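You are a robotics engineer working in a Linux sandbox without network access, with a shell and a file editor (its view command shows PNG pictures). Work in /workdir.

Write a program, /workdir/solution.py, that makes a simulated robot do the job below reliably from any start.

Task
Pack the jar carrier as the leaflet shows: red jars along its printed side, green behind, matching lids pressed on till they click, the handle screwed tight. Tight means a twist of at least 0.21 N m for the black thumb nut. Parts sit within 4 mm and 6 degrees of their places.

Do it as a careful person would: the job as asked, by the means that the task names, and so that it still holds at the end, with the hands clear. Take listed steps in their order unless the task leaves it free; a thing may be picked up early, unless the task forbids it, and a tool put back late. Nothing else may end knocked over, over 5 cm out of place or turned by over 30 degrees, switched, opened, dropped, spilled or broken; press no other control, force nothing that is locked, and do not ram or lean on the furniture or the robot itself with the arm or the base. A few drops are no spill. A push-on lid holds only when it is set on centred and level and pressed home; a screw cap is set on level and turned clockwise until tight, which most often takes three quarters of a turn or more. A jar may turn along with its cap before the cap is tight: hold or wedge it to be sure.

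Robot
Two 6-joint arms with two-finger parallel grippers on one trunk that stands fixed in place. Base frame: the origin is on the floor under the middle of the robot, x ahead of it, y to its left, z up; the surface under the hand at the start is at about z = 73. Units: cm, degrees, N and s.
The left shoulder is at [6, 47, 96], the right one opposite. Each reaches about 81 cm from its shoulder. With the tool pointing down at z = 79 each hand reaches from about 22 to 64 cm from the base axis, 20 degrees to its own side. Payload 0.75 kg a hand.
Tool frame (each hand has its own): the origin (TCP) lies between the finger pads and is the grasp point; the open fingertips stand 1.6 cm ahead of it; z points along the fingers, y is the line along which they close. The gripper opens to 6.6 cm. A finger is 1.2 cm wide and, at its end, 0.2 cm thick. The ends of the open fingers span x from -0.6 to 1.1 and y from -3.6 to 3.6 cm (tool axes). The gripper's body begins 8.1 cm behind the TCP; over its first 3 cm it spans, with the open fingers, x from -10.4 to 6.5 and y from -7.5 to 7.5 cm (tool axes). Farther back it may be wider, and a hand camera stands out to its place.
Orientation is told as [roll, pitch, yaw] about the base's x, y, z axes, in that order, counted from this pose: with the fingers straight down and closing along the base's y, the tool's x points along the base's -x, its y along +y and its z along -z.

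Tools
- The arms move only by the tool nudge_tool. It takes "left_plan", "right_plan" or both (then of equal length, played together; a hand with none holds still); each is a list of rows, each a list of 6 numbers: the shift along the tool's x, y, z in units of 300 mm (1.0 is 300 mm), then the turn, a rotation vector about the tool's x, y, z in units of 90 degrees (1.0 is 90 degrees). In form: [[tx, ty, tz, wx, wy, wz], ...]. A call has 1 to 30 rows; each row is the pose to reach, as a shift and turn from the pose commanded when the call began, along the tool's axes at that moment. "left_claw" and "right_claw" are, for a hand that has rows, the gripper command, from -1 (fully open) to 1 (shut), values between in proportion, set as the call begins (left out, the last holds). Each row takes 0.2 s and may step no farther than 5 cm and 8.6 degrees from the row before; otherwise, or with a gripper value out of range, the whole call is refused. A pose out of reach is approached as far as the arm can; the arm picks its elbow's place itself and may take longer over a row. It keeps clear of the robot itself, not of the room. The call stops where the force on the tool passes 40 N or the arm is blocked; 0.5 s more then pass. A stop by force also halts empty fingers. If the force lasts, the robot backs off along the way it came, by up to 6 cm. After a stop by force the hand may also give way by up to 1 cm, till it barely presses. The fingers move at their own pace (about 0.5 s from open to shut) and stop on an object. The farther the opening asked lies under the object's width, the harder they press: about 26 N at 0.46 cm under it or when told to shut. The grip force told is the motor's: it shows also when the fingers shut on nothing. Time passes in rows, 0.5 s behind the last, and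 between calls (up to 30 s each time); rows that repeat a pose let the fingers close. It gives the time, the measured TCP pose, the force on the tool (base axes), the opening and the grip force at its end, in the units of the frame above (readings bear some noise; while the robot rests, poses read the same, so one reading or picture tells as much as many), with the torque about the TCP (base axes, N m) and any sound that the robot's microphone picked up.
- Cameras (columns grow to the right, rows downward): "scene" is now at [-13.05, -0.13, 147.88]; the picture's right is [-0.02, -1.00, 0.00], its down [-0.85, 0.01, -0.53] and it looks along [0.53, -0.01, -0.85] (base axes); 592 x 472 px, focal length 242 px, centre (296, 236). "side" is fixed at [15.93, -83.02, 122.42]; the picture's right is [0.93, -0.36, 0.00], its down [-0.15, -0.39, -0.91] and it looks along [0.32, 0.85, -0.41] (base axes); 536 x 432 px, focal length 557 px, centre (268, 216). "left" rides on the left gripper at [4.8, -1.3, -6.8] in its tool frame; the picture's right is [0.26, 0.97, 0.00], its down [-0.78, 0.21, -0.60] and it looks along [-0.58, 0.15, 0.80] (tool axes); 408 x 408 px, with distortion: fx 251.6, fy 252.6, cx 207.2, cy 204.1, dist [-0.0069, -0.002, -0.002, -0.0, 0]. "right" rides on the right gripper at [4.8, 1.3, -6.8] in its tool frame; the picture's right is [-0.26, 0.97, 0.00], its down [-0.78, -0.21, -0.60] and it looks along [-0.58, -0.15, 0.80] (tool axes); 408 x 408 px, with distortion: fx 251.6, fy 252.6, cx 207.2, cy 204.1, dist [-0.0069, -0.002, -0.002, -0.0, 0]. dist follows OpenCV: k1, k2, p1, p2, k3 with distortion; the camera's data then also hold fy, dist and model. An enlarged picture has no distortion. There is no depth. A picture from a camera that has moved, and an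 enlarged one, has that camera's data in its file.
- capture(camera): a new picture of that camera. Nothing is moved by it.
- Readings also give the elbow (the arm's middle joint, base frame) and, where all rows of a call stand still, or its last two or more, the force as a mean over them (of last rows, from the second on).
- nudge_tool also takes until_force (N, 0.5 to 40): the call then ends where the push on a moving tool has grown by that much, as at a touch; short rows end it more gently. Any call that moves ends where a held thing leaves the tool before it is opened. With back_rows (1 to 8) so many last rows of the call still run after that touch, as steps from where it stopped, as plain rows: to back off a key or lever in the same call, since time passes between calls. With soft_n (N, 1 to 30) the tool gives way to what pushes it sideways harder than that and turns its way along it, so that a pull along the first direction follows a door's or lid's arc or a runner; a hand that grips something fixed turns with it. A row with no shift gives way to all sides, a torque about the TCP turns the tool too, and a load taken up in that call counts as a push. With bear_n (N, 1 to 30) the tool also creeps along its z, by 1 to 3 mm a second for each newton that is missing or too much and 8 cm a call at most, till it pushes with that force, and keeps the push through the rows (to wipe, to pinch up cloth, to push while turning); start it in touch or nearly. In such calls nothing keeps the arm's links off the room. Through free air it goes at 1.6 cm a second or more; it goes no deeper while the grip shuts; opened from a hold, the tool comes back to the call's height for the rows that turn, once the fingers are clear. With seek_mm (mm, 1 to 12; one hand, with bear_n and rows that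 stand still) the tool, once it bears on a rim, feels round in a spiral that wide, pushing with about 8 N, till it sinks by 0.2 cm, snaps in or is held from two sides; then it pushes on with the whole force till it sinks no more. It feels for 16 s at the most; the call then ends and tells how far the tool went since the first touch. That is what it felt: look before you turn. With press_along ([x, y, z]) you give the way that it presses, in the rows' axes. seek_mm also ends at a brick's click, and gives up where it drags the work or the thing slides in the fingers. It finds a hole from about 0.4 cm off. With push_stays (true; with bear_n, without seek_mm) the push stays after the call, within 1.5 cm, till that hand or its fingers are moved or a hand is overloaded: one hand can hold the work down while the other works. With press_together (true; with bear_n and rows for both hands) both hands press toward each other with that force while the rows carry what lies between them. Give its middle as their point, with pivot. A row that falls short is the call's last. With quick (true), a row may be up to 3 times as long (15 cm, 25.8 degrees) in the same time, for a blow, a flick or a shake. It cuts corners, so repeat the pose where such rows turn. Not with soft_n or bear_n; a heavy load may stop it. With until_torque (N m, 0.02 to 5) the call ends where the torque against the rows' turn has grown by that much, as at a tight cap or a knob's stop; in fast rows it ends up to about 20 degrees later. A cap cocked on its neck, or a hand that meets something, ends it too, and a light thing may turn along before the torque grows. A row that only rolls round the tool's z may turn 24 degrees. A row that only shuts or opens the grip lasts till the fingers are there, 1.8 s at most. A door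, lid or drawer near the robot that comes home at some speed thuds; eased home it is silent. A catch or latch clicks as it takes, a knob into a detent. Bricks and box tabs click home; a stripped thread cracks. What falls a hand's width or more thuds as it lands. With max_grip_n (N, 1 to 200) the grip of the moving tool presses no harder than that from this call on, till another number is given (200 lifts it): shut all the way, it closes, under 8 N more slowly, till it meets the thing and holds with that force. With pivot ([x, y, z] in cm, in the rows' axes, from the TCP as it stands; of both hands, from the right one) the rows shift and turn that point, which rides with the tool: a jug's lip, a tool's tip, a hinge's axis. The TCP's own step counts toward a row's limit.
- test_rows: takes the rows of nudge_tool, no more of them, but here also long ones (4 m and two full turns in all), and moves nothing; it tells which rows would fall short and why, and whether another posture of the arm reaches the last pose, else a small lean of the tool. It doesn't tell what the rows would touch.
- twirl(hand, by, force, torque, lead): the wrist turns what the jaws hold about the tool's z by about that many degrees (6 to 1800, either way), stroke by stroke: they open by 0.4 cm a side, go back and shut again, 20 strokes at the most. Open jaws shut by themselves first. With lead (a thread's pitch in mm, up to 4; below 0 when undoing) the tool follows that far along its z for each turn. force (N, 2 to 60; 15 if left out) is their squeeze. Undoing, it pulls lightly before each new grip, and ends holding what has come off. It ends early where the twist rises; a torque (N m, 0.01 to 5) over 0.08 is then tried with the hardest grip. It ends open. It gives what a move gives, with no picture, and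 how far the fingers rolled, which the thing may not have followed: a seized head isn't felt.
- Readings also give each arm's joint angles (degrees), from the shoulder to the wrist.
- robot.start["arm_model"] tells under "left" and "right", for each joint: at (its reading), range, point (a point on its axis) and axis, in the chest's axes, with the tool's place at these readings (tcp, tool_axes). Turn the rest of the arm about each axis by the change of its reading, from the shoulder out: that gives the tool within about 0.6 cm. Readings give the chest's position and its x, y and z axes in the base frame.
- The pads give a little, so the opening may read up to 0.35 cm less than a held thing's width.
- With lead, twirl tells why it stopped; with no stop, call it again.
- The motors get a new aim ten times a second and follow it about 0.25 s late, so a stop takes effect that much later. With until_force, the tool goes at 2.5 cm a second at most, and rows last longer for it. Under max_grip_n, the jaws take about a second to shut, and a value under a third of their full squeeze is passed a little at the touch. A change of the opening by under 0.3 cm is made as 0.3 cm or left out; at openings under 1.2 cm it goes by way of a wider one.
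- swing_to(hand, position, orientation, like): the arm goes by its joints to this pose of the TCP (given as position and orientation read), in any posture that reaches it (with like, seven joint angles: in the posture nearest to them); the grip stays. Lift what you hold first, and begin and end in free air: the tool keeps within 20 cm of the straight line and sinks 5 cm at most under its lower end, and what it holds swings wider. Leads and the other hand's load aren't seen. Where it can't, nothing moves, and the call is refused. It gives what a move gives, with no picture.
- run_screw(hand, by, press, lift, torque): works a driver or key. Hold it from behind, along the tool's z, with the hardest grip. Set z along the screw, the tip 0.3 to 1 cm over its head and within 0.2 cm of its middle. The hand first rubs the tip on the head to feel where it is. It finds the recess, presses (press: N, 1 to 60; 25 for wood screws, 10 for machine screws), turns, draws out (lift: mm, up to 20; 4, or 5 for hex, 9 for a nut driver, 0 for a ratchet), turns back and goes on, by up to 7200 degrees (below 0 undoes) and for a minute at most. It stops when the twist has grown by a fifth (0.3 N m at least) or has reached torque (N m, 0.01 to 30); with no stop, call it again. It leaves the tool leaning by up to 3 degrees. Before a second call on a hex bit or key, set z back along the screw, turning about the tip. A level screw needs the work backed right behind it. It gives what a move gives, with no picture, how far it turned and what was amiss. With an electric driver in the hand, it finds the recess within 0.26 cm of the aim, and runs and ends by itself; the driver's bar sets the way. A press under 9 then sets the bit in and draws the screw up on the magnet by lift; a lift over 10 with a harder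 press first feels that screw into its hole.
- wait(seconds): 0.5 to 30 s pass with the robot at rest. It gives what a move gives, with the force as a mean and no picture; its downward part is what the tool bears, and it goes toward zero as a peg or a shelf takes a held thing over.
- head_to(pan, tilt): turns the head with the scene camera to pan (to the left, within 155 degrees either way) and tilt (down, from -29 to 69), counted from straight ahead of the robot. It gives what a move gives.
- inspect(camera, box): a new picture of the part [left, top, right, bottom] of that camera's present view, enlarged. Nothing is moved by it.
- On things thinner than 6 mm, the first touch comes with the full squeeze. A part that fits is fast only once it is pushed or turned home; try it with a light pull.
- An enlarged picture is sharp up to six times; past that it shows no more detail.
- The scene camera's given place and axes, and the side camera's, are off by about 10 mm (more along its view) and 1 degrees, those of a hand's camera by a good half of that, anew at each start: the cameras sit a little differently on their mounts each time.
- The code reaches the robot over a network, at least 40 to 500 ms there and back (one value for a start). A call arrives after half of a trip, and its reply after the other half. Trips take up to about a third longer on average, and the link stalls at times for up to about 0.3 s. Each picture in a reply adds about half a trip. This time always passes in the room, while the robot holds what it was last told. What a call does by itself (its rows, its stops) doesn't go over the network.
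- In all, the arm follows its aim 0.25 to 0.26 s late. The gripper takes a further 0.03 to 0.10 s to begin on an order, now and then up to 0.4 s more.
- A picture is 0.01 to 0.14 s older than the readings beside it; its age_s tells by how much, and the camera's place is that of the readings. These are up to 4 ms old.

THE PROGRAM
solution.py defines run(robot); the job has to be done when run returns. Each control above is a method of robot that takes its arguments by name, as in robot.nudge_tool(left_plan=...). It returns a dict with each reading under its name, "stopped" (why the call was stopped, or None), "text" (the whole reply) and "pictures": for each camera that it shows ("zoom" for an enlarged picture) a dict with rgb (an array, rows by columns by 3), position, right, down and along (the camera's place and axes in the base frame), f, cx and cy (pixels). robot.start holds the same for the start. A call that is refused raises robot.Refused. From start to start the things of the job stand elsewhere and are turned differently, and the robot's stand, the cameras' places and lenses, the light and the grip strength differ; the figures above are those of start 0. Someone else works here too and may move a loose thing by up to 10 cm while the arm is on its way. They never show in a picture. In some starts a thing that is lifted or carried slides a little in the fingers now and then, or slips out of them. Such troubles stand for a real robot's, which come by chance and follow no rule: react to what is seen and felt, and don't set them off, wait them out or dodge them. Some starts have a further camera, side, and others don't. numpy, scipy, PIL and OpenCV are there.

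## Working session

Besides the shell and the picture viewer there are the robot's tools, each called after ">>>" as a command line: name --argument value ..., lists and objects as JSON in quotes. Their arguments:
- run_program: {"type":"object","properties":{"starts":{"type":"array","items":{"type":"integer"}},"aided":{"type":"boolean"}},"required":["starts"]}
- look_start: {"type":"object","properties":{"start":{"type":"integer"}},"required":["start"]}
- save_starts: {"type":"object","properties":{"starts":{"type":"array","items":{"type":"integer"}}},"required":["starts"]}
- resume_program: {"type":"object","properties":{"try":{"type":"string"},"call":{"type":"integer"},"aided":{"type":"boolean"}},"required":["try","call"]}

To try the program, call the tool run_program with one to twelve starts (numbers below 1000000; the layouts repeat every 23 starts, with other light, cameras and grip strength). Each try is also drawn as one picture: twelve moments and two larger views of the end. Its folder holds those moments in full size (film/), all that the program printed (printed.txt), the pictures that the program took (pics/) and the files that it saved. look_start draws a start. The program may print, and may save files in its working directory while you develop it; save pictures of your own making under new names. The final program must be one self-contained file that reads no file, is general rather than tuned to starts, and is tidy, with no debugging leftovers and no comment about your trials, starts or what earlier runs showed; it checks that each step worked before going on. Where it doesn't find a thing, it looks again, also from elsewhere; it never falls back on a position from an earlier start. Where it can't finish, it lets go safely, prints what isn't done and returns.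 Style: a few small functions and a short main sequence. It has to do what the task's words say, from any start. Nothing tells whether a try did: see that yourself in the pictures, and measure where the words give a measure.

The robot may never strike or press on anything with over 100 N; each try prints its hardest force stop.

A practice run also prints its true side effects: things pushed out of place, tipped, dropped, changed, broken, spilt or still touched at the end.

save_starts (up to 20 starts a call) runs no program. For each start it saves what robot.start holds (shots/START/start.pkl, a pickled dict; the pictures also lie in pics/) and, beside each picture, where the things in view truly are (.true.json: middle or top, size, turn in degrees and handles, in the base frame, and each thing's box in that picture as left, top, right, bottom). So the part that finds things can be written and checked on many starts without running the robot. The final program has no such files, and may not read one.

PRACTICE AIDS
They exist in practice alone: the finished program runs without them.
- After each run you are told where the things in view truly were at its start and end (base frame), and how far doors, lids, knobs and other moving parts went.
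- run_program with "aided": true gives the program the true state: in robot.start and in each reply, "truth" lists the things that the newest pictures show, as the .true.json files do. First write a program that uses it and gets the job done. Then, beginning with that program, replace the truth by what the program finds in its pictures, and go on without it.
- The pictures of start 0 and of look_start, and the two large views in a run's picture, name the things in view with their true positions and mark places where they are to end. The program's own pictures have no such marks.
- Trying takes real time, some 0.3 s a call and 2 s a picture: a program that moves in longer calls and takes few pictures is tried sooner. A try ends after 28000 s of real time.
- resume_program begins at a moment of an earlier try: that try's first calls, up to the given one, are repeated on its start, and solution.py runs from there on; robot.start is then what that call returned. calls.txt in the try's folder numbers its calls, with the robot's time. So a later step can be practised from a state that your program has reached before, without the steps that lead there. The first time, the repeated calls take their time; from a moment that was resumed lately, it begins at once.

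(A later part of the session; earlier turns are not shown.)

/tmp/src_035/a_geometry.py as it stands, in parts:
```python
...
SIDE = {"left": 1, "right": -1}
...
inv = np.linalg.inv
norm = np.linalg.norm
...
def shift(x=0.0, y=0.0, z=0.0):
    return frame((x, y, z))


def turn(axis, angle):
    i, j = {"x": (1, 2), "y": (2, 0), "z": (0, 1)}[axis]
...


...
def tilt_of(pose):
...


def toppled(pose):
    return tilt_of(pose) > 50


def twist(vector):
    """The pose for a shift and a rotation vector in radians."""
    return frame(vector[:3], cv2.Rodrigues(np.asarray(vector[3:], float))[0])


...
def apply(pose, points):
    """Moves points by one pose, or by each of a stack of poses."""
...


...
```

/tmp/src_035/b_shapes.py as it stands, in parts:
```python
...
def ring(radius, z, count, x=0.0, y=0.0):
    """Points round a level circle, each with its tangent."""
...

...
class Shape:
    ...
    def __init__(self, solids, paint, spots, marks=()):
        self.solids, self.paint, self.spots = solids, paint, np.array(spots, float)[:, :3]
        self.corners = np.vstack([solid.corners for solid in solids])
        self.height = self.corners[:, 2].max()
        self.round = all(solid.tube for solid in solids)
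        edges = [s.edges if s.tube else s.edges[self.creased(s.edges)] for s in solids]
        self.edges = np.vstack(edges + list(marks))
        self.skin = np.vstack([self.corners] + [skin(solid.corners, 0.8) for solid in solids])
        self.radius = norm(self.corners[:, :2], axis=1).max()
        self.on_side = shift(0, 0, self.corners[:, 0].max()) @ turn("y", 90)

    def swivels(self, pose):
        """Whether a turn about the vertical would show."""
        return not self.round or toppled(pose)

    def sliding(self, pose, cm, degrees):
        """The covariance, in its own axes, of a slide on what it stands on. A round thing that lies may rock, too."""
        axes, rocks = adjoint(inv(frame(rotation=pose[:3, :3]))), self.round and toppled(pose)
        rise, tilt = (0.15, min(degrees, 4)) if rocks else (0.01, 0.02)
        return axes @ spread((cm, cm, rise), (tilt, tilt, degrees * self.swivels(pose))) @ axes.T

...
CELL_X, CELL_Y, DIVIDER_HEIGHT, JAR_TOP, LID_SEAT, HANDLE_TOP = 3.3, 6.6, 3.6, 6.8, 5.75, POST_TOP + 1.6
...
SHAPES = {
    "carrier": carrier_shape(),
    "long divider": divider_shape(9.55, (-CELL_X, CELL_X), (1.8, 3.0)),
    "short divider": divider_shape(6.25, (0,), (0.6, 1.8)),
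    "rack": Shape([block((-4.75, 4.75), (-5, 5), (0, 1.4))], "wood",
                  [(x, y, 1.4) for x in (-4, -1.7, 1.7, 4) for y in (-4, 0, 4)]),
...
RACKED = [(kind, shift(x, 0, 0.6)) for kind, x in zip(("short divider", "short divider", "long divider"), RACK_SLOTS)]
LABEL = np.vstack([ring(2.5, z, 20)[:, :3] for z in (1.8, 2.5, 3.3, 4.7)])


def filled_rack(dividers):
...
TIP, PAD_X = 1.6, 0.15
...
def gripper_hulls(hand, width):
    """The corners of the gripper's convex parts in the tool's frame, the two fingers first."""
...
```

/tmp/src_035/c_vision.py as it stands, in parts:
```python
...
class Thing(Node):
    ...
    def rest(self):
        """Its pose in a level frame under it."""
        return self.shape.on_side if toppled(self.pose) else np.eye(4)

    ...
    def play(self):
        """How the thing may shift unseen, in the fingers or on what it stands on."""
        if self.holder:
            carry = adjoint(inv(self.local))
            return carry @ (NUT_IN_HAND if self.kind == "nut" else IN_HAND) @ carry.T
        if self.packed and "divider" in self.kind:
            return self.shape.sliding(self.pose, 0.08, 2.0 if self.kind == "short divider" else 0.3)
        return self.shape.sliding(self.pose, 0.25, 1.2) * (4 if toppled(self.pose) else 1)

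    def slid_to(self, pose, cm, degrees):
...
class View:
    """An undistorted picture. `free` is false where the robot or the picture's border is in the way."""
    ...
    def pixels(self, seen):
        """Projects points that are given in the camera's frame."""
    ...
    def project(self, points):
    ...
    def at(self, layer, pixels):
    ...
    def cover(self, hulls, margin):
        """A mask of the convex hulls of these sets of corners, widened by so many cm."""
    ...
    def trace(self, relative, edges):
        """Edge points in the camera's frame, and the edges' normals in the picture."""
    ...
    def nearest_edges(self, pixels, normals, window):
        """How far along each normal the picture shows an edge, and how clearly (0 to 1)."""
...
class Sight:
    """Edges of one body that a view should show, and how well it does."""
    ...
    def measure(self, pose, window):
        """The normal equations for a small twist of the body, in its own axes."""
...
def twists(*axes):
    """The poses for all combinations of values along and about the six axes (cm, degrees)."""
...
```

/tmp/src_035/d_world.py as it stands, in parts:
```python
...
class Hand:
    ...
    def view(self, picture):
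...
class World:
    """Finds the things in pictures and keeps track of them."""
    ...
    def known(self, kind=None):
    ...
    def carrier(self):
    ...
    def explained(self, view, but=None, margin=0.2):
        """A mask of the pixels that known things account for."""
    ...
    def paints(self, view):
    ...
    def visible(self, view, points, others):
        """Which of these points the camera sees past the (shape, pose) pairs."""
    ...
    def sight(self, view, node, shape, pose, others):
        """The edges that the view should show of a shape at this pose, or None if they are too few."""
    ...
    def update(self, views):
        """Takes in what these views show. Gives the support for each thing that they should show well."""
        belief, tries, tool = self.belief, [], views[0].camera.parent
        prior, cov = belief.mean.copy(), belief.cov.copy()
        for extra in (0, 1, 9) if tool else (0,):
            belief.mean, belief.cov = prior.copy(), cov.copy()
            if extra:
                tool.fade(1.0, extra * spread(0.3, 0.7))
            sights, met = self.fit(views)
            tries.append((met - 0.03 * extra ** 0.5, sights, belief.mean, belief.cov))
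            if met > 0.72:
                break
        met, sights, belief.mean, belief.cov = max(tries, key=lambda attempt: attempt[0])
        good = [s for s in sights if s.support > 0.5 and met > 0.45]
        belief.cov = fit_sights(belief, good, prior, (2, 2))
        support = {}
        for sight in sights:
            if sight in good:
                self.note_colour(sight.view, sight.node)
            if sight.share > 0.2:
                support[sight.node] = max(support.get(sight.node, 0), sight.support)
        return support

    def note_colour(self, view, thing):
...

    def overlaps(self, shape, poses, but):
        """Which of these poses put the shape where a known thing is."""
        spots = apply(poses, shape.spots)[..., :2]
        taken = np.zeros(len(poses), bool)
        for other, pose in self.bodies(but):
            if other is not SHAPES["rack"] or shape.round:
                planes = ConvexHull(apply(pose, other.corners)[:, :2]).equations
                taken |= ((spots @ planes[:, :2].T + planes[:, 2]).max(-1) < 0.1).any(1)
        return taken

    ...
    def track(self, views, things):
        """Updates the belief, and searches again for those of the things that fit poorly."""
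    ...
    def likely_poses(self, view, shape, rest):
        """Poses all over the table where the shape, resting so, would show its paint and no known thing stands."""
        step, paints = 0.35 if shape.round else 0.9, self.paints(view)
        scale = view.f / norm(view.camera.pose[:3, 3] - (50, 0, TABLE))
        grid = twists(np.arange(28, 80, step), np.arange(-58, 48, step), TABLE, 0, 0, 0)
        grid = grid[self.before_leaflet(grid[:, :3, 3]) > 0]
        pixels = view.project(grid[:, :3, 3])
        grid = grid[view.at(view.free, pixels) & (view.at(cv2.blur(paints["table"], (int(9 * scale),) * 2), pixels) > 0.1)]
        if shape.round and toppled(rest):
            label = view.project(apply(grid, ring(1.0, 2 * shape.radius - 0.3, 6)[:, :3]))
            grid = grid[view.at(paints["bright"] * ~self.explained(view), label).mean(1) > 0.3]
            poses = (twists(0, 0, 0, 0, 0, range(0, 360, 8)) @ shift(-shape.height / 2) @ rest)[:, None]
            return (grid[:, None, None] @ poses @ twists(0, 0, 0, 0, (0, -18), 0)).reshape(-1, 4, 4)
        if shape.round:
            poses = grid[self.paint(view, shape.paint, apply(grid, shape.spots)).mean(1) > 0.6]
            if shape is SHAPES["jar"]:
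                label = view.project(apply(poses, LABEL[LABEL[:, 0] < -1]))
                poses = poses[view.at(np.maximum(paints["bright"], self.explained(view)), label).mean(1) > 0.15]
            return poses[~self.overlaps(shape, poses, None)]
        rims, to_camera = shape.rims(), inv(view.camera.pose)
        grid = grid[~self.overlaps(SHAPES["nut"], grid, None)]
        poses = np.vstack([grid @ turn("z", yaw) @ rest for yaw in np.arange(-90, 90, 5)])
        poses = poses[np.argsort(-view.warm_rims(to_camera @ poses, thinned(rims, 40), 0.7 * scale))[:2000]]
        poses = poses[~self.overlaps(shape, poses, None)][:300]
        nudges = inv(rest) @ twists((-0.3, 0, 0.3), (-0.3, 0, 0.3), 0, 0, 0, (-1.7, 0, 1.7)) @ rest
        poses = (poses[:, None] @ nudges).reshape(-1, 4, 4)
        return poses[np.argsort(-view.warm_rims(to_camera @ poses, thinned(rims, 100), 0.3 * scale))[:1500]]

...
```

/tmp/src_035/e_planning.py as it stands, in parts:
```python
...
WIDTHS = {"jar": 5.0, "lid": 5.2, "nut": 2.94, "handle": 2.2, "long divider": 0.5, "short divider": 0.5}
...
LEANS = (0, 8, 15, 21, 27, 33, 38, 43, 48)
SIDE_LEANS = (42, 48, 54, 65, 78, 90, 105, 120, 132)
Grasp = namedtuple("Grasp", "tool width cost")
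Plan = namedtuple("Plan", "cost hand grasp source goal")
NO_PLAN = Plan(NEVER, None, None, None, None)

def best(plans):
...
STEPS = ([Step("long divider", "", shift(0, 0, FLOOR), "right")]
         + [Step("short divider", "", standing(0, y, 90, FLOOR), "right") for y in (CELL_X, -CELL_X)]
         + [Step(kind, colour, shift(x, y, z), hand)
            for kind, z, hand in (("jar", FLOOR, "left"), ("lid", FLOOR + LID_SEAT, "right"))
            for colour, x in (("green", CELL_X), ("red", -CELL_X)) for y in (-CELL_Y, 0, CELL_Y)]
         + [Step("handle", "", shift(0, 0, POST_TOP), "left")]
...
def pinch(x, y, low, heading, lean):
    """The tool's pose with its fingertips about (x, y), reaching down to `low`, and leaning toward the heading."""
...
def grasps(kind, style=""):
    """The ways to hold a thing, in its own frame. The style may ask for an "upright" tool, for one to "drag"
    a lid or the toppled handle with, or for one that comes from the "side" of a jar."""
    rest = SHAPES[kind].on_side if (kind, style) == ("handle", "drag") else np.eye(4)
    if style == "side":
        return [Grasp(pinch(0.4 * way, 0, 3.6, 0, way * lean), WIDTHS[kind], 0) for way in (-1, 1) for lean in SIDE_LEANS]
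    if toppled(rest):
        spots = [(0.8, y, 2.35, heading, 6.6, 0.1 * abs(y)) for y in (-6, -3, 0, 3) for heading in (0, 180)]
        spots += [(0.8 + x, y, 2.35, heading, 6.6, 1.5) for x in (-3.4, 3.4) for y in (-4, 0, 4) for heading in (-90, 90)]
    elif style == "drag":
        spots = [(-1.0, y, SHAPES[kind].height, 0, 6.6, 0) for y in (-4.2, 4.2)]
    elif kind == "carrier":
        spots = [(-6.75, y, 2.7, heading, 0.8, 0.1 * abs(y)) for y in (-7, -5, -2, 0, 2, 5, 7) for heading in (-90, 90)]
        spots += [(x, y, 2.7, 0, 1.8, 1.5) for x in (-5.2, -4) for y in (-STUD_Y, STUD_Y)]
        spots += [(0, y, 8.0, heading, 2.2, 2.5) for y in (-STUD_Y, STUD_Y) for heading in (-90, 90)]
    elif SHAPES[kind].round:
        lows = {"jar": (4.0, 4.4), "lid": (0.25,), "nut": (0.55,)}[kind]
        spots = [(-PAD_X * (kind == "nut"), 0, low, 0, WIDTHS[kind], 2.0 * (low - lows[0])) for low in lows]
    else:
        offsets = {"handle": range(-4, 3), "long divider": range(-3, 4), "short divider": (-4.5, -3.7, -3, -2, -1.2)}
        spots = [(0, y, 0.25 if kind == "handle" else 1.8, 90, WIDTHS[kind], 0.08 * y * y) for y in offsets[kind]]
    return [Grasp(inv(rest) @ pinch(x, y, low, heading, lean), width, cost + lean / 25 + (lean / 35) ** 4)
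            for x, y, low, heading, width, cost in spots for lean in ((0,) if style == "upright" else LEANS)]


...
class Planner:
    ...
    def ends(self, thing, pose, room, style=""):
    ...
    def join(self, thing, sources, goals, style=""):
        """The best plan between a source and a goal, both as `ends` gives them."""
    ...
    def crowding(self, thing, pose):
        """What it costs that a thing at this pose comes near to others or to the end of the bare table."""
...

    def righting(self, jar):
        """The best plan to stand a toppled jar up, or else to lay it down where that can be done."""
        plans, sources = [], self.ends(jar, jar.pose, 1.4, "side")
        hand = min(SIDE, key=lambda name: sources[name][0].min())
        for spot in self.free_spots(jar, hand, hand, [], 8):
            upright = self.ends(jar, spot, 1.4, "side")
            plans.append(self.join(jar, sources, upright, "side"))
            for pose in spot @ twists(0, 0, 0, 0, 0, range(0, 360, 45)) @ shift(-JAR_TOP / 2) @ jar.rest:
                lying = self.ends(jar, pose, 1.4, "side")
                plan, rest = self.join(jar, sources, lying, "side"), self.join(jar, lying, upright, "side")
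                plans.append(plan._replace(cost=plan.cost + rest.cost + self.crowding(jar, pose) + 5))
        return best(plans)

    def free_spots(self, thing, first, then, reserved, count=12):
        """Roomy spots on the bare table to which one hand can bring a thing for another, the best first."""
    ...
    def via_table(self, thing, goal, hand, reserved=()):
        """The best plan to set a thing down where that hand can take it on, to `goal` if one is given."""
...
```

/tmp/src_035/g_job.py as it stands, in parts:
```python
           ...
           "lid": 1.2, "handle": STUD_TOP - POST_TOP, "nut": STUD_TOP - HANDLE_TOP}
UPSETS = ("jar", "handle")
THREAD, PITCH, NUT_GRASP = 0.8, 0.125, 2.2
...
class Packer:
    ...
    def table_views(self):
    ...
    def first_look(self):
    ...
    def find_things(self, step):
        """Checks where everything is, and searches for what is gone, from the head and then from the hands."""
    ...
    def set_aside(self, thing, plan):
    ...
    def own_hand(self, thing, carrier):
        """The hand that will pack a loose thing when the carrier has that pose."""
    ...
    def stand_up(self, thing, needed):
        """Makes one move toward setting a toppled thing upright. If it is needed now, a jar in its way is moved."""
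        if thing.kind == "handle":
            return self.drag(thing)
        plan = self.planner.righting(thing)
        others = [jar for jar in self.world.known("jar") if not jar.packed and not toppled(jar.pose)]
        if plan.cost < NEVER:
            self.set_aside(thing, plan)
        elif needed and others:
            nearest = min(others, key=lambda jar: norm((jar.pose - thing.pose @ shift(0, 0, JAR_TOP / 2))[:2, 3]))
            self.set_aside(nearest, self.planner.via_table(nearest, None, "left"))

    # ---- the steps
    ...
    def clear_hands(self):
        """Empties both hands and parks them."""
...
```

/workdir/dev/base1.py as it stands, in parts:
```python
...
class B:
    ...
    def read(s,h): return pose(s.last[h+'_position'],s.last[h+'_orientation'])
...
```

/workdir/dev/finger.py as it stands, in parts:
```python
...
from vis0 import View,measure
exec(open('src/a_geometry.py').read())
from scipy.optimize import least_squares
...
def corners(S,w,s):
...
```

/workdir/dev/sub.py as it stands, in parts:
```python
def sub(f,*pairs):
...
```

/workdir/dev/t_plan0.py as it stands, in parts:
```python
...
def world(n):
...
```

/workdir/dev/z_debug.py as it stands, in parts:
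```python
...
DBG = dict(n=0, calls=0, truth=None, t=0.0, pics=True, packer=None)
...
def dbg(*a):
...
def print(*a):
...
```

```bash
cd /workdir && export OMP_NUM_THREADS=1 OPENBLAS_NUM_THREADS=1; cat > dev/views.py <<'EOF'
import glob, json, pickle, sys, os
for f in sorted(glob.glob('/workdir/src/[a-y]_*.py')): exec(open(f).read())
np.set_printoptions(suppress=True, linewidth=200, precision=2)
class Cam:
    def __init__(s, pose): s.pose = pose; s.parent = None
def pics_of(run):
    fs = sorted(glob.glob(f'/workdir/runs/{run}/pics/*.png'), key=lambda f: int(os.path.basename(f).split('_')[0]))
    return fs
def load(run, pkl):
    d = pickle.load(open(pkl, 'rb')); kind = pkl.split('_')[-1][:-4]
    for call in range(d['call'], d['call'] - 4, -1):
        pass
    return d, kind
EOF
python3 - <<'EOF'
import pickle,glob,json
d=pickle.load(open('/workdir/runs/036_start21/o254_right.pkl','rb')); print(d['call'],d['pic'],d['f'],d['centre'])
d=pickle.load(open('/workdir/runs/036_start21/o240_scene.pkl','rb')); print(d['call'],d['pic'],d['f'],d['centre'])
import os
fs=sorted(os.listdir('/workdir/runs/036_start21/pics')); print(len(fs), fs[:12], [f for f in fs if f.startswith(('52','53','55'))])
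print(open('/workdir/runs/036_start21/pics/'+[f for f in fs if f.endswith('right.json')][5]).read())
EOF
sed -n 1,12p runs/036_start21/calls.txt | cut -c1-150
```

```text
558 260 251.6 [206.7 203.6]
530 245 937.2 [535.9 209.3]
868 ['000_left.json', '000_left.png', '000_right.json', '000_right.png', '000_scene.json', '000_scene.png', '000_side.json', '000_side.png', '005_scene.json', '005_scene.png', '006_zoom.json', '006_zoom.png'] ['523_right.json', '523_right.png', '526_zoom.json', '526_zoom.png', '527_right.json', '527_right.png', '529_zoom.json', '529_zoom.png', '530_right.json', '530_right.png', '532_right.json', '532_right.png', '534_right.json', '534_right.png', '536_right.json', '536_right.png', '551_right.json', '551_right.png', '553_right.json', '553_right.png', '556_zoom.json', '556_zoom.png', '557_right.json', '557_right.png', '559_zoom.json', '559_zoom.png']
{"position": [31.17, -22.46, 84.72], "right": [-0.5328, 0.8459, -0.0246], "down": [0.6593, 0.433, 0.6147], "along": [0.5306, 0.3112, -0.7884], "f": 251.6, "cx": 207.2, "cy": 204.1, "fy": 252.6, "dist": [-0.0069, -0.002, -0.002, -0.0, 0], "model": "radial", "age_s": 0.108}
1 1.2 s head_to
2 3.9 s swing_to
3 6.3 s swing_to
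4 6.4 s capture
5 6.5 s inspect
6 6.6 s inspect
7 6.8 s inspect
8 21.1 s capture
9 24.0 s capture
10 34.4 s nudge_tool
11 34.5 s inspect
12 34.7 s capture
```

```bash
cd /workdir && export OMP_NUM_THREADS=1 OPENBLAS_NUM_THREADS=1; cat > dev/views.py <<'EOF'
import glob, json, pickle, sys, os
for f in sorted(glob.glob('/workdir/src/[a-y]_*.py')): exec(open(f).read())
np.set_printoptions(suppress=True, linewidth=200, precision=2)
class Cam:
    def __init__(s, pose): s.pose = pose; s.parent = None
@functools.cache
def pics_of(run):
    return [f for f in sorted(glob.glob(f'/workdir/runs/{run}/pics/*.png'), key=lambda f: int(os.path.basename(f).split('_')[0])) if not os.path.basename(f).startswith('000')]
def load(run, pkl, offset=0):
    d = pickle.load(open(pkl, 'rb')); f = pics_of(run)[d['pic'] + offset]
    p = json.load(open(f[:-4] + '.json')); p['rgb'] = cv2.imread(f)[..., ::-1].copy()
    v = View(p, Cam(d['cam'])); v.file = f
    for n, (pose, width) in d['tools'].items():
        hulls = [apply(pose, c) for c in gripper_hulls(n, width)]
        own = pkl.endswith(n + '.pkl')
        v.free &= ~v.cover(hulls[:4] if own else hulls, 0.15 if own else 0.5)
    return v, d
EOF
cat > /tmp/t1.py <<'EOF'
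exec(open('/workdir/dev/views.py').read())
run='036_start21'
for name in ('o254_right','o255_right','o256_right','o253_scene','o240_scene','o241_scene'):
    v,d=load(run,f'/workdir/runs/{run}/{name}.pkl')
    pose=min((p for k,p,h in d['things'] if k=='lid'), key=lambda p: norm(p[:2,3]-(58.6,-20.4)))
    res=[]
    for r in np.arange(2.0,2.45,0.05):
        for z in np.arange(0.1,0.7,0.05):
            e=ring(r,z,40); eye=apply(inv(pose),v.camera.pose[:3,3]); e=e[e[:,:2]@eye[:2]<-0.3*r*norm(eye[:2])]
            s=Sight(v,None,e); s.measure(pose,2); seen,n=v.trace(inv(v.camera.pose)@pose,e); off,cl=v.nearest_edges(v.pixels(seen),n,2)
            res.append((round(s.support-0.2*np.abs(off).mean(),2),round(r,2),round(z,2),cl.mean().round(2)))
    print(name,v.file[-14:],pose[:3,3],sorted(res)[::-1][:6])
EOF
python3 /tmp/t1.py | sed 's/np.float[0-9]*//g'
```

```text
o254_right /607_right.png [ 58.64 -20.44  73.  ] [((0.96), (2.25), (0.3), (1.0)), ((0.95), (2.35), (0.15), (1.0)), ((0.95), (2.3), (0.25), (1.0)), ((0.94), (2.3), (0.2), (1.0)), ((0.94), (2.2), (0.4), (1.0)), ((0.92), (2.25), (0.35), (1.0))]
o255_right /609_right.png [ 58.65 -20.43  73.  ] [((0.96), (2.25), (0.3), (1.0)), ((0.95), (2.3), (0.25), (1.0)), ((0.94), (2.4), (0.1), (1.0)), ((0.94), (2.35), (0.15), (1.0)), ((0.93), (2.2), (0.35), (1.0)), ((0.92), (2.3), (0.2), (1.0))]
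o256_right /611_right.png [ 58.65 -20.44  73.  ] [((0.97), (2.25), (0.3), (1.0)), ((0.96), (2.35), (0.15), (1.0)), ((0.94), (2.3), (0.2), (1.0)), ((0.94), (2.2), (0.35), (1.0)), ((0.93), (2.3), (0.25), (1.0)), ((0.91), (2.15), (0.45), (1.0))]
o253_scene s/606_zoom.png [ 58.65 -20.44  73.  ] [((0.65), (2.1), (0.55), (0.69)), ((0.64), (2.05), (0.55), (0.69)), ((0.62), (2.15), (0.4), (0.69)), ((0.6), (2.0), (0.65), (0.68)), ((0.59), (2.05), (0.6), (0.69)), ((0.57), (2.1), (0.45), (0.7))]
o240_scene s/576_zoom.png [ 53.55 -32.66  73.02] [((0.22), (2.45), (0.65), (0.65)), ((0.21), (2.3), (0.65), (0.61)), ((0.18), (2.45), (0.6), (0.65)), ((0.18), (2.45), (0.55), (0.59)), ((0.17), (2.35), (0.65), (0.62)), ((0.16), (2.4), (0.55), (0.59))]
o241_scene s/576_zoom.png [ 58.65 -20.46  73.  ] [((0.18), (2.05), (0.1), (0.59)), ((0.13), (2.0), (0.15), (0.57)), ((0.09), (2.4), (0.65), (0.33)), ((0.09), (2.3), (0.65), (0.33)), ((0.08), (2.45), (0.6), (0.3)), ((0.08), (2.45), (0.5), (0.3))]
```

```bash
cd /workdir && export OMP_NUM_THREADS=1 OPENBLAS_NUM_THREADS=1; cat > /tmp/t2.py <<'EOF'
exec(open('/workdir/dev/views.py').read())
w=World.__new__(World); out=[]
for run in sys.argv[1:]:
    for pkl in sorted(glob.glob(f'/workdir/runs/{run}/o*.pkl')):
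        d=pickle.load(open(pkl,'rb'))
        lids=[p for k,p,h in d['things'] if k=='lid' and not h and p[2,3]<73.5]
        if not lids or d['pic'] is None: continue
        v,d=load(run,pkl)
        if abs(v.f-d['f'])>0.1: print('mismatch',pkl); continue
        bodies=[(SHAPES[k],p) for k,p,h in d['things']]
        for pose in lids:
            e=ring(2.25,0.3,40); eye=apply(inv(pose),v.camera.pose[:3,3]); e=e[e[:,:2]@eye[:2]<-0.3*2.25*norm(eye[:2])]
            others=[b for b in bodies if b[1] is not pose]
            shown=w.visible(v,apply(pose,e[:,:3]),others)
            if shown.sum()<10: continue
            own=w.sight(v,None,SHAPES['lid'],pose,others)
            if not own: continue
            own.measure(pose,2)
            s=Sight(v,None,e[shown]); s.measure(pose,2)
            out.append((run,os.path.basename(pkl),pose[0,3],pose[1,3],v.f/norm(eye),np.degrees(np.arcsin(eye[2]/norm(eye))),own.support,s.support))
pickle.dump(out,open(f'/tmp/hollow_{sys.argv[1]}.pkl','wb'))
EOF
ls -d runs/036_* runs/031_* | sed 's/runs.//' | xargs -P 8 -n 1 python3 /tmp/t2.py 2>&1 | tail -5; nproc
python3 - <<'EOF'
import pickle,glob,numpy as np
R=[r for f in glob.glob('/tmp/hollow_*.pkl') for r in pickle.load(open(f,'rb'))]
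fl=lambda r: r[0]=='036_start21' and int(r[1][1:4])>=241 and np.hypot(r[2]-58.8,r[3]+20.2)<1.5
for cam in ('scene','hand'):
  for lo,hi in ((0,10),(10,15),(15,99)):
    for name,sel in (('up',lambda r: not fl(r)),('flip',fl)):
        S=[r for r in R if ('scene' in r[1])==(cam=='scene') and sel(r) and r[6]>0.75 and lo<=r[4]<hi]
        if S: print(cam,lo,hi,name,len(S),np.percentile([r[7] for r in S],[0,5,50,95,99,100]).round(2))
print(sorted([(round(r[7],2),r[0],r[1],round(r[2]),round(r[3]),round(r[4]),round(r[5])) for r in R if not fl(r) and r[6]>0.75 and r[4]>10])[::-1][:12])
EOF
```

```text
1
[]
```

```bash
cd /workdir && export OMP_NUM_THREADS=1 OPENBLAS_NUM_THREADS=1; ls /tmp/hollow_* | head -3; time python3 /tmp/t2.py 036_start21; python3 -c "
import pickle
R=pickle.load(open('/tmp/hollow_036_start21.pkl','rb')); print(len(R), R[:3])"
```

```text
/tmp/hollow_031_start46.pkl
/tmp/hollow_031_start47.pkl
/tmp/hollow_031_start49.pkl
0 []
real	0m7.276s
user	0m7.336s
sys	0m0.465s
```

```bash
cd /workdir && export OMP_NUM_THREADS=1 OPENBLAS_NUM_THREADS=1; sed -i 's/if b\[1\] is not pose\]/if norm(b[1]-pose)>1e-6]/' /tmp/t2.py; ls -d runs/036_* runs/031_* | sed 's/runs.//' | xargs -P 3 -n 1 python3 /tmp/t2.py 2>&1 | tail -5
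cat > /tmp/t3.py <<'EOF'
import pickle,glob,numpy as np
R=[r for f in glob.glob('/tmp/hollow_*.pkl') for r in pickle.load(open(f,'rb'))]
fl=lambda r: r[0]=='036_start21' and int(r[1][1:4])>=241 and np.hypot(r[2]-58.8,r[3]+20.2)<1.5
for cam in ('scene','hand'):
  for lo,hi in ((0,10),(10,15),(15,99)):
    for name,sel in (('up',lambda r: not fl(r)),('flip',fl)):
        S=[r for r in R if ('scene' in r[1])==(cam=='scene') and sel(r) and r[6]>0.75 and lo<=r[4]<hi]
        if S: print(cam,lo,hi,name,len(S),np.percentile([r[7] for r in S],[0,5,50,95,99,100]).round(2))
print(str(sorted([(round(r[7],2),r[0],r[1],round(r[2]),round(r[3]),round(r[4]),round(r[5])) for r in R if not fl(r) and r[6]>0.75 and r[4]>10])[::-1][:12]).replace('np.float64','').replace('np.float32',''))
EOF
python3 /tmp/t3.py
```

```text
scene 0 10 up 1 [0. 0. 0. 0. 0. 0.]
scene 10 15 up 1714 [0.   0.   0.   0.15 0.25 0.41]
scene 10 15 flip 1 [1. 1. 1. 1. 1. 1.]
scene 15 99 up 80 [0.   0.   0.   0.16 0.27 0.27]
hand 0 10 up 2571 [0.   0.   0.27 0.66 0.81 1.  ]
hand 0 10 flip 5 [0.94 0.95 1.   1.   1.   1.  ]
hand 10 15 up 167 [0.   0.   0.   0.24 0.44 0.47]
hand 15 99 up 469 [0.   0.   0.   0.14 0.23 0.38]
hand 15 99 flip 31 [1. 1. 1. 1. 1. 1.]
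[((0.47), '031_start74', 'o240_right.pkl', 73, -27, 14, 26), ((0.45), '031_start47', 'o006_left.pkl', 52, -14, 10, 23), ((0.44), '031_start80', 'o152_right.pkl', 63, -16, 10, 21), ((0.41), '036_start94', 'o067_scene.pkl', 53, -26, 13, 48), ((0.41), '031_start82', 'o024_scene.pkl', 63, -7, 12, 45), ((0.4), '031_start50', 'o035_scene.pkl', 53, -18, 13, 49), ((0.4), '031_start50', 'o009_scene.pkl', 64, -14, 12, 45), ((0.38), '036_start21', 'o202_right.pkl', 61, -32, 24, 42), ((0.38), '031_start49', 'o004_scene.pkl', 56, -23, 13, 48), ((0.36), '031_start50', 'o009_scene.pkl', 53, -36, 12, 46), ((0.35), '031_start80', 'o155_right.pkl', 62, -9, 10, 24), ((0.33), '031_start58', 'o131_right.pkl', 64, -13, 25, 34)]
```

```bash
cd /workdir && export OMP_NUM_THREADS=1 OPENBLAS_NUM_THREADS=1; grep -n "toppled\|on_side\|\.rest\b" src/*.py | cut -c1-170; python3 - <<'EOF'
exec(open('dev/sub.py').read())
sub('src/a_geometry.py', '''    return tilt_of(pose) > 50

''', '''    return tilt_of(pose) > 50


def lying(pose):
    return 50 < tilt_of(pose) < 130

''')
sub('src/b_shapes.py', '''        self.on_side = shift(0, 0, self.corners[:, 0].max()) @ turn("y", 90)
''', '''        self.on_side = shift(0, 0, self.corners[:, 0].max()) @ turn("y", 90)
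        self.on_head = shift(0, 0, self.height) @ turn("y", 180)
''', "return not self.round or toppled(pose)", "return not self.round or lying(pose)",
"self.round and toppled(pose)", "self.round and lying(pose)",
'''LABEL = np.vstack([ring(2.5, z, 20)[:, :3] for z in (1.8, 2.5, 3.3, 4.7)])
''', '''LABEL = np.vstack([ring(2.5, z, 20)[:, :3] for z in (1.8, 2.5, 3.3, 4.7)])
HOLLOW = ring(2.25, 0.3, 40)
''')
sub('src/c_vision.py', "return self.shape.on_side if toppled(self.pose) else np.eye(4)",
 "return self.shape.on_side if lying(self.pose) else self.shape.on_head if toppled(self.pose) else np.eye(4)",
 "(4 if toppled(self.pose) else 1)", "(4 if lying(self.pose) else 1)")
sub('src/d_world.py', '''                self.note_colour(sight.view, sight.node)
''', '''                self.note_colour(sight.view, sight.node)
            if sight in good and sight.support > 0.75 and sight.node.parent is None and not lying(sight.node.pose):
                self.note_side(sight.view, sight.node)
''', '''    def overlaps(self''', '''    def note_side(self, view, thing):
        """Turns the belief over if a near view shows the floor of a lid's hollow though it should not, or the reverse."""
        level = thing.pose @ inv(thing.rest)
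        eye = apply(inv(level), view.camera.pose[:3, 3])
        if thing.kind == "lid" and view.f > 11 * norm(eye):
            edges = HOLLOW[HOLLOW[:, :2] @ eye[:2] < -0.7 * norm(eye[:2])]
            sight = Sight(view, None, edges[self.visible(view, apply(level, edges[:, :3]), self.bodies(thing))])
            if len(sight.edges) >= 10:
                sight.measure(level, 2)
                if sight.support < 0.3 if toppled(thing.pose) else sight.support > 0.75:
                    thing.slid_to(thing.pose @ thing.shape.on_head, 0.1, 0)

    def overlaps(self''',
'''        if shape.round and toppled(rest):
            label = view.project(apply(grid, ring(1.0, 2 * shape.radius - 0.3, 6)[:, :3]))
            grid = grid[view.at(paints["bright"] * ~self.explained(view), label).mean(1) > 0.3]
''', '''        if shape.round and lying(rest):
            flank = view.project(apply(grid, ring(0.4 * shape.radius, 2 * shape.radius - 0.3, 6)[:, :3]))
            paint = paints["bright" if shape is SHAPES["jar"] else shape.paint]
            grid = grid[view.at(paint * ~self.explained(view), flank).mean(1) > 0.3]
''', "            return poses[~self.overlaps(shape, poses, None)]\n        rims", "            return poses[~self.overlaps(shape, poses, None)] @ rest\n        rims")
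sub('src/e_planning.py', '''    a lid or the toppled handle with, or for one that comes from the "side" of a jar."""
    rest = SHAPES[kind].on_side if (kind, style) == ("handle", "drag") else np.eye(4)
    if style == "side":
        return [Grasp(pinch(0.4 * way, 0, 3.6, 0, way * lean), WIDTHS[kind], 0) for way in (-1, 1) for lean in SIDE_LEANS]
''', '''    a lid or the toppled handle with, or for one that comes from the "side" of a round thing, to turn it."""
    rest = SHAPES[kind].on_side if (kind, style) == ("handle", "drag") else np.eye(4)
    if (kind, style) == ("jar", "side"):
        return [Grasp(pinch(0.4 * way, 0, 3.6, 0, way * lean), WIDTHS[kind], 0) for way in (-1, 1) for lean in SIDE_LEANS]
    if style == "side":
        return [Grasp(face @ pinch(0, 0, low, 0, way * lean), WIDTHS[kind], 0) for way in (-1, 1) for lean in FLAT_LEANS
                for face, low in ((rest, LOWS[kind][0]), (SHAPES[kind].on_head, 0.25))]
''', '''        lows = {"jar": (4.0, 4.4), "lid": (0.25,), "nut": (0.55,)}[kind]
        spots = [(-PAD_X * (kind == "nut"), 0, low, 0, WIDTHS[kind], 2.0 * (low - lows[0])) for low in lows]
''', '''        spots = [(-PAD_X * (kind == "nut"), 0, low, 0, WIDTHS[kind], 2.0 * (low - LOWS[kind][0])) for low in LOWS[kind]]
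''', '''SIDE_LEANS = (42, 48, 54, 65, 78, 90, 105, 120, 132)
''', '''SIDE_LEANS = (42, 48, 54, 65, 78, 90, 105, 120, 132)
FLAT_LEANS = (10, 25, 36, 41, 45, 49, 53)
LOWS = {"jar": (4.0, 4.4), "lid": (0.25,), "nut": (0.55,)}
''', '''    def righting(self, jar):
        """The best plan to stand a toppled jar up, or else to lay it down where that can be done."""
        plans, sources = [], self.ends(jar, jar.pose, 1.4, "side")
        hand = min(SIDE, key=lambda name: sources[name][0].min())
        for spot in self.free_spots(jar, hand, hand, [], 8):
            upright = self.ends(jar, spot, 1.4, "side")
            plans.append(self.join(jar, sources, upright, "side"))
            for pose in spot @ twists(0, 0, 0, 0, 0, range(0, 360, 45)) @ shift(-JAR_TOP / 2) @ jar.rest:
                lying = self.ends(jar, pose, 1.4, "side")
                plan, rest = self.join(jar, sources, lying, "side"), self.join(jar, lying, upright, "side")
                plans.append(plan._replace(cost=plan.cost + rest.cost + self.crowding(jar, pose) + 5))
        return best(plans)
''', '''    def righting(self, thing):
        """The best plan to stand a toppled round thing up, or else to lay it on its side where that can be done.
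        One that is upside down may have to be brought to a roomy spot first."""
        plans, sources, shape = [], self.ends(thing, thing.pose, 1.4, "side"), thing.shape
        hand = min(SIDE, key=lambda name: sources[name][0].min())
        for spot in self.free_spots(thing, hand, hand, [], 8):
            upright = self.ends(thing, spot, 1.4, "side")
            plans.append(self.join(thing, sources, upright, "side"))
            for pose in spot @ twists(0, 0, 0, 0, 0, range(0, 360, 45)) @ shift(-shape.height / 2) @ shape.on_side:
                laid = self.ends(thing, pose, 1.4, "side")
                plan, rest = self.join(thing, sources, laid, "side"), self.join(thing, laid, upright, "side")
                plans.append(plan._replace(cost=plan.cost + rest.cost + self.crowding(thing, pose) + 5))
            if not lying(thing.pose):
                plan = self.join(thing, sources, self.ends(thing, spot @ shape.on_head, 1.4, "side"), "side")
                plans.append(plan._replace(cost=plan.cost + 45))
        return best(plans)
''')
sub('src/g_job.py', '''If it is needed now, a jar in its way is moved."""''', '''If it is needed now, what is in its way is moved."""''',
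'''        others = [jar for jar in self.world.known("jar") if not jar.packed and not toppled(jar.pose)]
''', '''        others = [other for other in self.world.known() if other.kind in LOWS and not (other.packed or toppled(other.pose))]
''', '''            nearest = min(others, key=lambda jar: norm((jar.pose - thing.pose @ shift(0, 0, JAR_TOP / 2))[:2, 3]))
            self.set_aside(nearest, self.planner.via_table(nearest, None, "left"))
''', '''            nearest = min(others, key=lambda other: norm((other.pose - thing.pose @ shift(0, 0, thing.shape.height / 2))[:2, 3]))
            self.set_aside(nearest, self.planner.via_table(nearest, None, self.own_hand(nearest, self.world.carrier.pose)))
''', 'UPSETS = ("jar", "handle")', 'UPSETS = ("jar", "handle", "lid", "nut")')
EOF
cat > dev/x_flip.py <<'EOF'
def lay(p, thing, rest):
    pl = p.planner; sources = pl.ends(thing, thing.pose, 1.4, "side"); plans = []
    hand = min(SIDE, key=lambda name: sources[name][0].min())
    for spot in pl.free_spots(thing, hand, hand, [], 5):
        for pose in (spot @ twists(0, 0, 0, 0, 0, range(0, 360, 45)) @ shift(-thing.shape.height / 2) @ rest if lying(rest) else [spot @ rest]):
            plans.append(pl.join(thing, sources, pl.ends(thing, pose, 1.4, "side"), "side"))
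    dbg("LAY", thing, best(plans).cost); p.set_aside(thing, best(plans))
def snap(p, tag):
    p.clear_hands(); halves, whole = p.table_views(); dbg("SNAP", tag, DBG["pic"], [(str(t), round(tilt_of(t.pose)), t.pose[:3, 3]) for t in p.world.known() if toppled(t.pose)])
    p.world.track(halves, []); 
    st = dict(world=p.world, overview=p.overview, halves=halves, whole=whole)
    class P(pickle.Pickler):
        def persistent_id(s, o):
            if isinstance(o, type) and o.__name__ in globals() and globals()[o.__name__] is o and o.__module__ == World.__module__: return ("cls", o.__name__)
            if isinstance(o, Shape): return ("shape", [k for k, v in SHAPES.items() if v is o][0])
    P(open(f"snap_{tag}.pkl", "wb")).dump(st)
def _run(robot):
    p = Packer(robot); p.first_look(); rng = np.random.default_rng(int(abs(robot.start["left_position"][0]) * 1000))
    things = [min([t for t in p.world.known("lid") if t.colour == c], key=lambda t: t.pose[0, 3]) for c in ("green",)] + p.world.known("nut")
    for name in ("on_side", "on_head"):
        for t in things:
            try: lay(p, t, getattr(t.shape, name))
            except Trouble as e: print("INJECT", t, e); p.clear_hands()
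        snap(p, name)
    for attempt in range(3):
        try:
            for t in 3 * p.world.known():
                if toppled(t.pose): p.stand_up(t, True)
            break
        except Trouble as t: print(t); p.clear_hands(); p.find_things(STEPS[3])
    snap(p, "end")
EOF
dev/build.sh - 0 99; python3 dev/smoke.py 9 | tail -2; dev/build.sh - 0 99 dev/x_flip.py
```

```text
src/a_geometry.py:56:def toppled(pose):
src/b_shapes.py:79:        self.on_side = shift(0, 0, self.corners[:, 0].max()) @ turn("y", 90)
src/b_shapes.py:83:        return not self.round or toppled(pose)
src/b_shapes.py:87:        axes, rocks = adjoint(inv(frame(rotation=pose[:3, :3]))), self.round and toppled(pose)
src/c_vision.py:90:        return self.shape.on_side if toppled(self.pose) else np.eye(4)
src/c_vision.py:104:        return self.shape.sliding(self.pose, 0.25, 1.2) * (4 if toppled(self.pose) else 1)
src/c_vision.py:119:        pose, self.holder = standing(*self.pose[:2, 3], yaw_of(self.pose @ inv(self.rest)), level) @ self.rest, None
src/d_world.py:252:            poses = thing.pose @ inv(thing.rest) @ twists(shifts, shifts, 0, 0, 0, skews) @ thing.rest
src/d_world.py:275:        if shape.round and toppled(rest):
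src/d_world.py:314:        merit = support * self.stands_out(view, shape, pose) * (support > 0.62 or not toppled(pose))
src/d_world.py:323:        rests, apart = [np.eye(4)] + upset * [shape.on_side], 2 if shape.round else 1
src/e_planning.py:48:    a lid or the toppled handle with, or for one that comes from the "side" of a jar."""
src/e_planning.py:49:    rest = SHAPES[kind].on_side if (kind, style) == ("handle", "drag") else np.eye(4)
src/e_planning.py:52:    if toppled(rest):
src/e_planning.py:96:        local, measure = apply(inv(pose), points[near]), Solid.distances if toppled(pose) else Solid.gaps
src/e_planning.py:245:        if toppled(thing.pose):
src/e_planning.py:251:            after = goal @ inv(thing.rest)
src/e_planning.py:263:        """The best plan to stand a toppled jar up, or else to lay it down where that can be done."""
src/e_planning.py:269:            for pose in spot @ twists(0, 0, 0, 0, 0, range(0, 360, 45)) @ shift(-JAR_TOP / 2) @ jar.rest:
src/g_job.py:458:        thing.slid_to(plan.goal @ inv(thing.rest), 0.8, 4)
src/g_job.py:465:        """Makes one move toward setting a toppled thing upright. If it is needed now, a jar in its way is moved."""
src/g_job.py:469:        others = [jar for jar in self.world.known("jar") if not jar.packed and not toppled(jar.pose)]
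src/g_job.py:491:        things = [thing for thing in things if not toppled(thing.pose)]
src/g_job.py:614:            if toppled(thing.pose):
2433 solution.py
The carrier is packed.
calls 498 sim 492.0 real 57
2464 solution.py
```

>>> run_program --starts '[0,5,9,12]' --aided true

```text
start 0: the program ran to its end; ended at 451 s after 210 calls; force stops 0; side effects: none; picture: runs/037_start0/film.png
truly, at the start (base frame, cm): jar carrier middle [54.0, -1.0, 80.5], turned -90.0 degrees; long divider middle [46.9, -26.4, 75.4], turned -88.0 degrees; short divider middle [39.9, -26.6, 75.4], turned -88.0 degrees; short divider middle [43.4, -26.5, 75.4], turned -88.0 degrees; smooth paste jar middle [39.7, 14.7, 76.4], turned 81.0 degrees; smooth paste jar middle [49.1, 17.3, 76.4], turned -91.0 degrees; smooth paste jar middle [61.2, 15.3, 76.4], turned -95.0 degrees; crunchy paste jar middle [41.9, 25.0, 76.4], turned -94.0 degrees; crunchy paste jar middle [51.5, 25.4, 76.4], turned -117.0 degrees; crunchy paste jar middle [61.7, 23.0, 76.4], turned 5.0 degrees; carrier handle middle [55.6, 31.7, 73.8], turned -1.0 degrees; red jar lid middle [53.4, -17.6, 73.7], turned -77.0 degrees; red jar lid middle [40.8, -14.7, 73.7], turned -100.0 degrees; red jar lid middle [53.7, -35.2, 73.7], turned -87.0 degrees; green jar lid middle [61.6, -17.0, 73.7], turned -95.0 degrees; green jar lid middle [54.3, -27.2, 73.7], turned -90.0 degrees
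truly, at the end (base frame, cm): jar carrier middle [54.0, -1.0, 80.5], turned -90.0 degrees; long divider middle [46.9, -26.4, 75.4], turned -88.0 degrees; short divider middle [39.9, -26.6, 75.4], turned -88.0 degrees; short divider middle [43.4, -26.5, 75.4], turned -88.0 degrees; smooth paste jar middle [39.7, 14.7, 76.4], turned 81.0 degrees; smooth paste jar middle [49.1, 17.3, 76.4], turned -91.0 degrees; smooth paste jar middle [61.2, 15.3, 76.4], turned -95.0 degrees; crunchy paste jar middle [39.6, 30.0, 76.4], turned -65.0 degrees; crunchy paste jar middle [51.5, 25.4, 76.4], turned -117.0 degrees; crunchy paste jar middle [61.7, 23.0, 76.4], turned 5.0 degrees; carrier handle middle [55.6, 31.7, 73.8], turned -1.0 degrees; red jar lid middle [53.4, -17.6, 73.7], turned -77.0 degrees; red jar lid middle [40.8, -14.7, 73.7], turned -100.0 degrees; red jar lid middle [53.7, -35.2, 73.7], turned -87.0 degrees; green jar lid middle [61.6, -17.0, 73.7], turned -95.0 degrees; green jar lid middle [40.5, -1.9, 73.7], turned 143.0 degrees
INJECT nut there is no room for the nut
the hand met something
the hand met something
<run_path>.Trouble: the hand met something
calls 210 sim 450.6 real 690

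start 5: the program ran to its end; ended at 139 s after 60 calls; force stops 0; side effects: none; picture: runs/037_start5/film.png
truly, at the start (base frame, cm): jar carrier middle [59.0, 9.0, 80.5], turned -90.0 degrees; long divider middle [48.2, -18.2, 75.4], turned -88.0 degrees; short divider middle [41.2, -18.5, 75.4], turned -88.0 degrees; short divider middle [44.7, -18.4, 75.4], turned -88.0 degrees; smooth paste jar middle [45.3, 25.4, 76.4], turned 27.0 degrees; smooth paste jar middle [54.7, 26.5, 76.4], turned -105.0 degrees; smooth paste jar middle [65.2, 26.9, 76.4], turned -89.0 degrees; crunchy paste jar middle [47.0, 33.8, 76.4], turned -104.0 degrees; crunchy paste jar middle [55.1, 35.6, 76.4], turned 96.0 degrees; crunchy paste jar middle [74.8, 31.3, 76.4], turned 113.0 degrees; carrier handle middle [58.0, 41.5, 73.8], turned 0.0 degrees; red jar lid middle [56.7, -7.3, 73.7], turned -87.0 degrees; red jar lid middle [55.1, -16.1, 73.7], turned 148.0 degrees; red jar lid middle [58.5, -26.1, 73.7], turned -104.0 degrees; green jar lid middle [66.2, -10.3, 73.7], turned -112.0 degrees; green jar lid middle [65.6, -18.3, 73.7], turned -1.0 degrees
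truly, at the end (base frame, cm): jar carrier middle [59.0, 9.0, 80.5], turned -90.0 degrees; long divider middle [48.2, -18.2, 75.4], turned -88.0 degrees; short divider middle [41.2, -18.5, 75.4], turned -88.0 degrees; short divider middle [44.7, -18.4, 75.4], turned -88.0 degrees; smooth paste jar middle [45.3, 25.4, 76.4], turned 27.0 degrees; smooth paste jar middle [54.7, 26.5, 76.4], turned -105.0 degrees; smooth paste jar middle [65.2, 26.9, 76.4], turned -89.0 degrees; crunchy paste jar middle [47.0, 33.8, 76.4], turned -104.0 degrees; crunchy paste jar middle [55.1, 35.6, 76.4], turned 96.0 degrees; crunchy paste jar middle [74.8, 31.3, 76.4], turned 113.0 degrees; carrier handle middle [58.0, 41.5, 73.8], turned 0.0 degrees; red jar lid middle [56.7, -7.3, 73.7], turned -87.0 degrees; red jar lid middle [55.1, -16.1, 73.7], turned 148.0 degrees; red jar lid middle [58.5, -26.1, 73.7], turned -104.0 degrees; green jar lid middle [66.2, -10.3, 73.7], turned -112.0 degrees; green jar lid middle [39.8, -2.9, 75.6], turned 91.0 degrees
<run_path>.Trouble: the hand met something
calls 60 sim 138.7 real 225

start 9: the program ran to its end; ended at 407 s after 182 calls; force stops 0; side effects: none; picture: runs/037_start9/film.png
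truly, at the start (base frame, cm): jar carrier middle [52.0, 5.2, 80.5], turned -90.0 degrees; long divider middle [42.6, -22.9, 75.4], turned -98.0 degrees; short divider middle [35.6, -21.9, 75.4], turned -98.0 degrees; short divider middle [39.1, -22.4, 75.4], turned -98.0 degrees; smooth paste jar middle [38.3, 22.0, 76.4], turned -118.0 degrees; smooth paste jar middle [53.6, 21.5, 76.4], turned -80.0 degrees; smooth paste jar middle [60.8, 20.8, 76.4], turned -92.0 degrees; crunchy paste jar middle [43.9, 30.7, 76.4], turned -104.0 degrees; crunchy paste jar middle [52.8, 30.9, 76.4], turned -97.0 degrees; crunchy paste jar middle [63.1, 29.1, 76.4], turned -94.0 degrees; carrier handle middle [53.0, 36.5, 73.8], turned 0.0 degrees; red jar lid middle [50.5, -12.6, 73.7], turned -76.0 degrees; red jar lid middle [55.6, -21.1, 73.7], turned -90.0 degrees; red jar lid middle [51.6, -31.6, 73.7], turned -69.0 degrees; green jar lid middle [61.7, -12.7, 73.7], turned -110.0 degrees; green jar lid middle [62.5, -21.4, 73.7], turned -91.0 degrees
truly, at the end (base frame, cm): jar carrier middle [52.0, 5.2, 80.5], turned -90.0 degrees; long divider middle [42.6, -22.9, 75.4], turned -98.0 degrees; short divider middle [35.6, -21.9, 75.4], turned -98.0 degrees; short divider middle [39.1, -22.4, 75.4], turned -98.0 degrees; smooth paste jar middle [38.3, 22.0, 76.4], turned -118.0 degrees; smooth paste jar middle [53.6, 21.5, 76.4], turned -80.0 degrees; smooth paste jar middle [60.8, 20.8, 76.4], turned -92.0 degrees; crunchy paste jar middle [43.9, 30.7, 76.4], turned -104.0 degrees; crunchy paste jar middle [52.8, 30.9, 76.4], turned -97.0 degrees; crunchy paste jar middle [63.1, 29.1, 76.4], turned -94.0 degrees; carrier handle middle [53.0, 36.5, 73.8], turned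 0.0 degrees; red jar lid middle [50.5, -12.6, 73.7], turned -76.0 degrees; red jar lid middle [55.6, -21.1, 73.7], turned -90.0 degrees; red jar lid middle [51.6, -31.6, 73.7], turned -69.0 degrees; green jar lid middle [37.4, 4.0, 73.7], turned 134.0 degrees; green jar lid middle [62.5, -21.4, 73.7], turned -91.0 degrees
INJECT nut there is no room for the nut
INJECT nut there is no room for the nut
the hand met something
calls 182 sim 406.4 real 634

start 12: the program ran to its end; ended at 309 s after 123 calls; force stops 0; side effects: none; picture: runs/037_start12/film.png
truly, at the start (base frame, cm): jar carrier middle [51.9, 2.9, 80.5], turned -88.0 degrees; long divider middle [44.0, -22.9, 75.4], turned -107.0 degrees; short divider middle [37.3, -20.9, 75.4], turned -107.0 degrees; short divider middle [40.7, -21.9, 75.4], turned -107.0 degrees; smooth paste jar middle [45.3, 21.0, 76.4], turned -85.0 degrees; smooth paste jar middle [53.1, 19.8, 76.4], turned -80.0 degrees; smooth paste jar middle [61.0, 21.4, 76.4], turned -82.0 degrees; crunchy paste jar middle [38.7, 29.1, 76.4], turned -95.0 degrees; crunchy paste jar middle [49.6, 30.4, 76.4], turned -78.0 degrees; crunchy paste jar middle [68.1, 30.7, 76.4], turned -86.0 degrees; carrier handle middle [54.8, 36.4, 73.8], turned -1.0 degrees; red jar lid middle [55.2, -13.8, 73.7], turned -86.0 degrees; red jar lid middle [51.5, -21.8, 73.7], turned -97.0 degrees; red jar lid middle [53.6, -30.7, 73.7], turned 137.0 degrees; green jar lid middle [64.0, -13.2, 73.7], turned -83.0 degrees; green jar lid middle [64.4, -21.2, 73.7], turned -83.0 degrees
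truly, at the end (base frame, cm): jar carrier middle [51.9, 2.9, 80.5], turned -88.0 degrees; long divider middle [44.0, -22.9, 75.4], turned -107.0 degrees; short divider middle [37.3, -20.9, 75.4], turned -107.0 degrees; short divider middle [40.7, -21.9, 75.4], turned -107.0 degrees; smooth paste jar middle [45.3, 21.0, 76.4], turned -85.0 degrees; smooth paste jar middle [53.1, 19.8, 76.4], turned -80.0 degrees; smooth paste jar middle [61.0, 21.4, 76.4], turned -82.0 degrees; crunchy paste jar middle [38.7, 29.1, 76.4], turned -95.0 degrees; crunchy paste jar middle [49.6, 30.4, 76.4], turned -78.0 degrees; crunchy paste jar middle [68.1, 30.7, 76.4], turned -86.0 degrees; carrier handle middle [54.8, 36.4, 73.8], turned -1.0 degrees; red jar lid middle [55.2, -13.8, 73.7], turned -86.0 degrees; red jar lid middle [51.5, -21.8, 73.7], turned -97.0 degrees; red jar lid middle [53.6, -30.7, 73.7], turned 137.0 degrees; green jar lid middle [38.4, 1.7, 73.7], turned -105.0 degrees; green jar lid middle [64.4, -21.2, 73.7], turned -83.0 degrees
INJECT green lid there is no room for the green lid
INJECT nut there is no room for the nut
INJECT nut there is no room for the nut
calls 123 sim 307.4 real 445
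```

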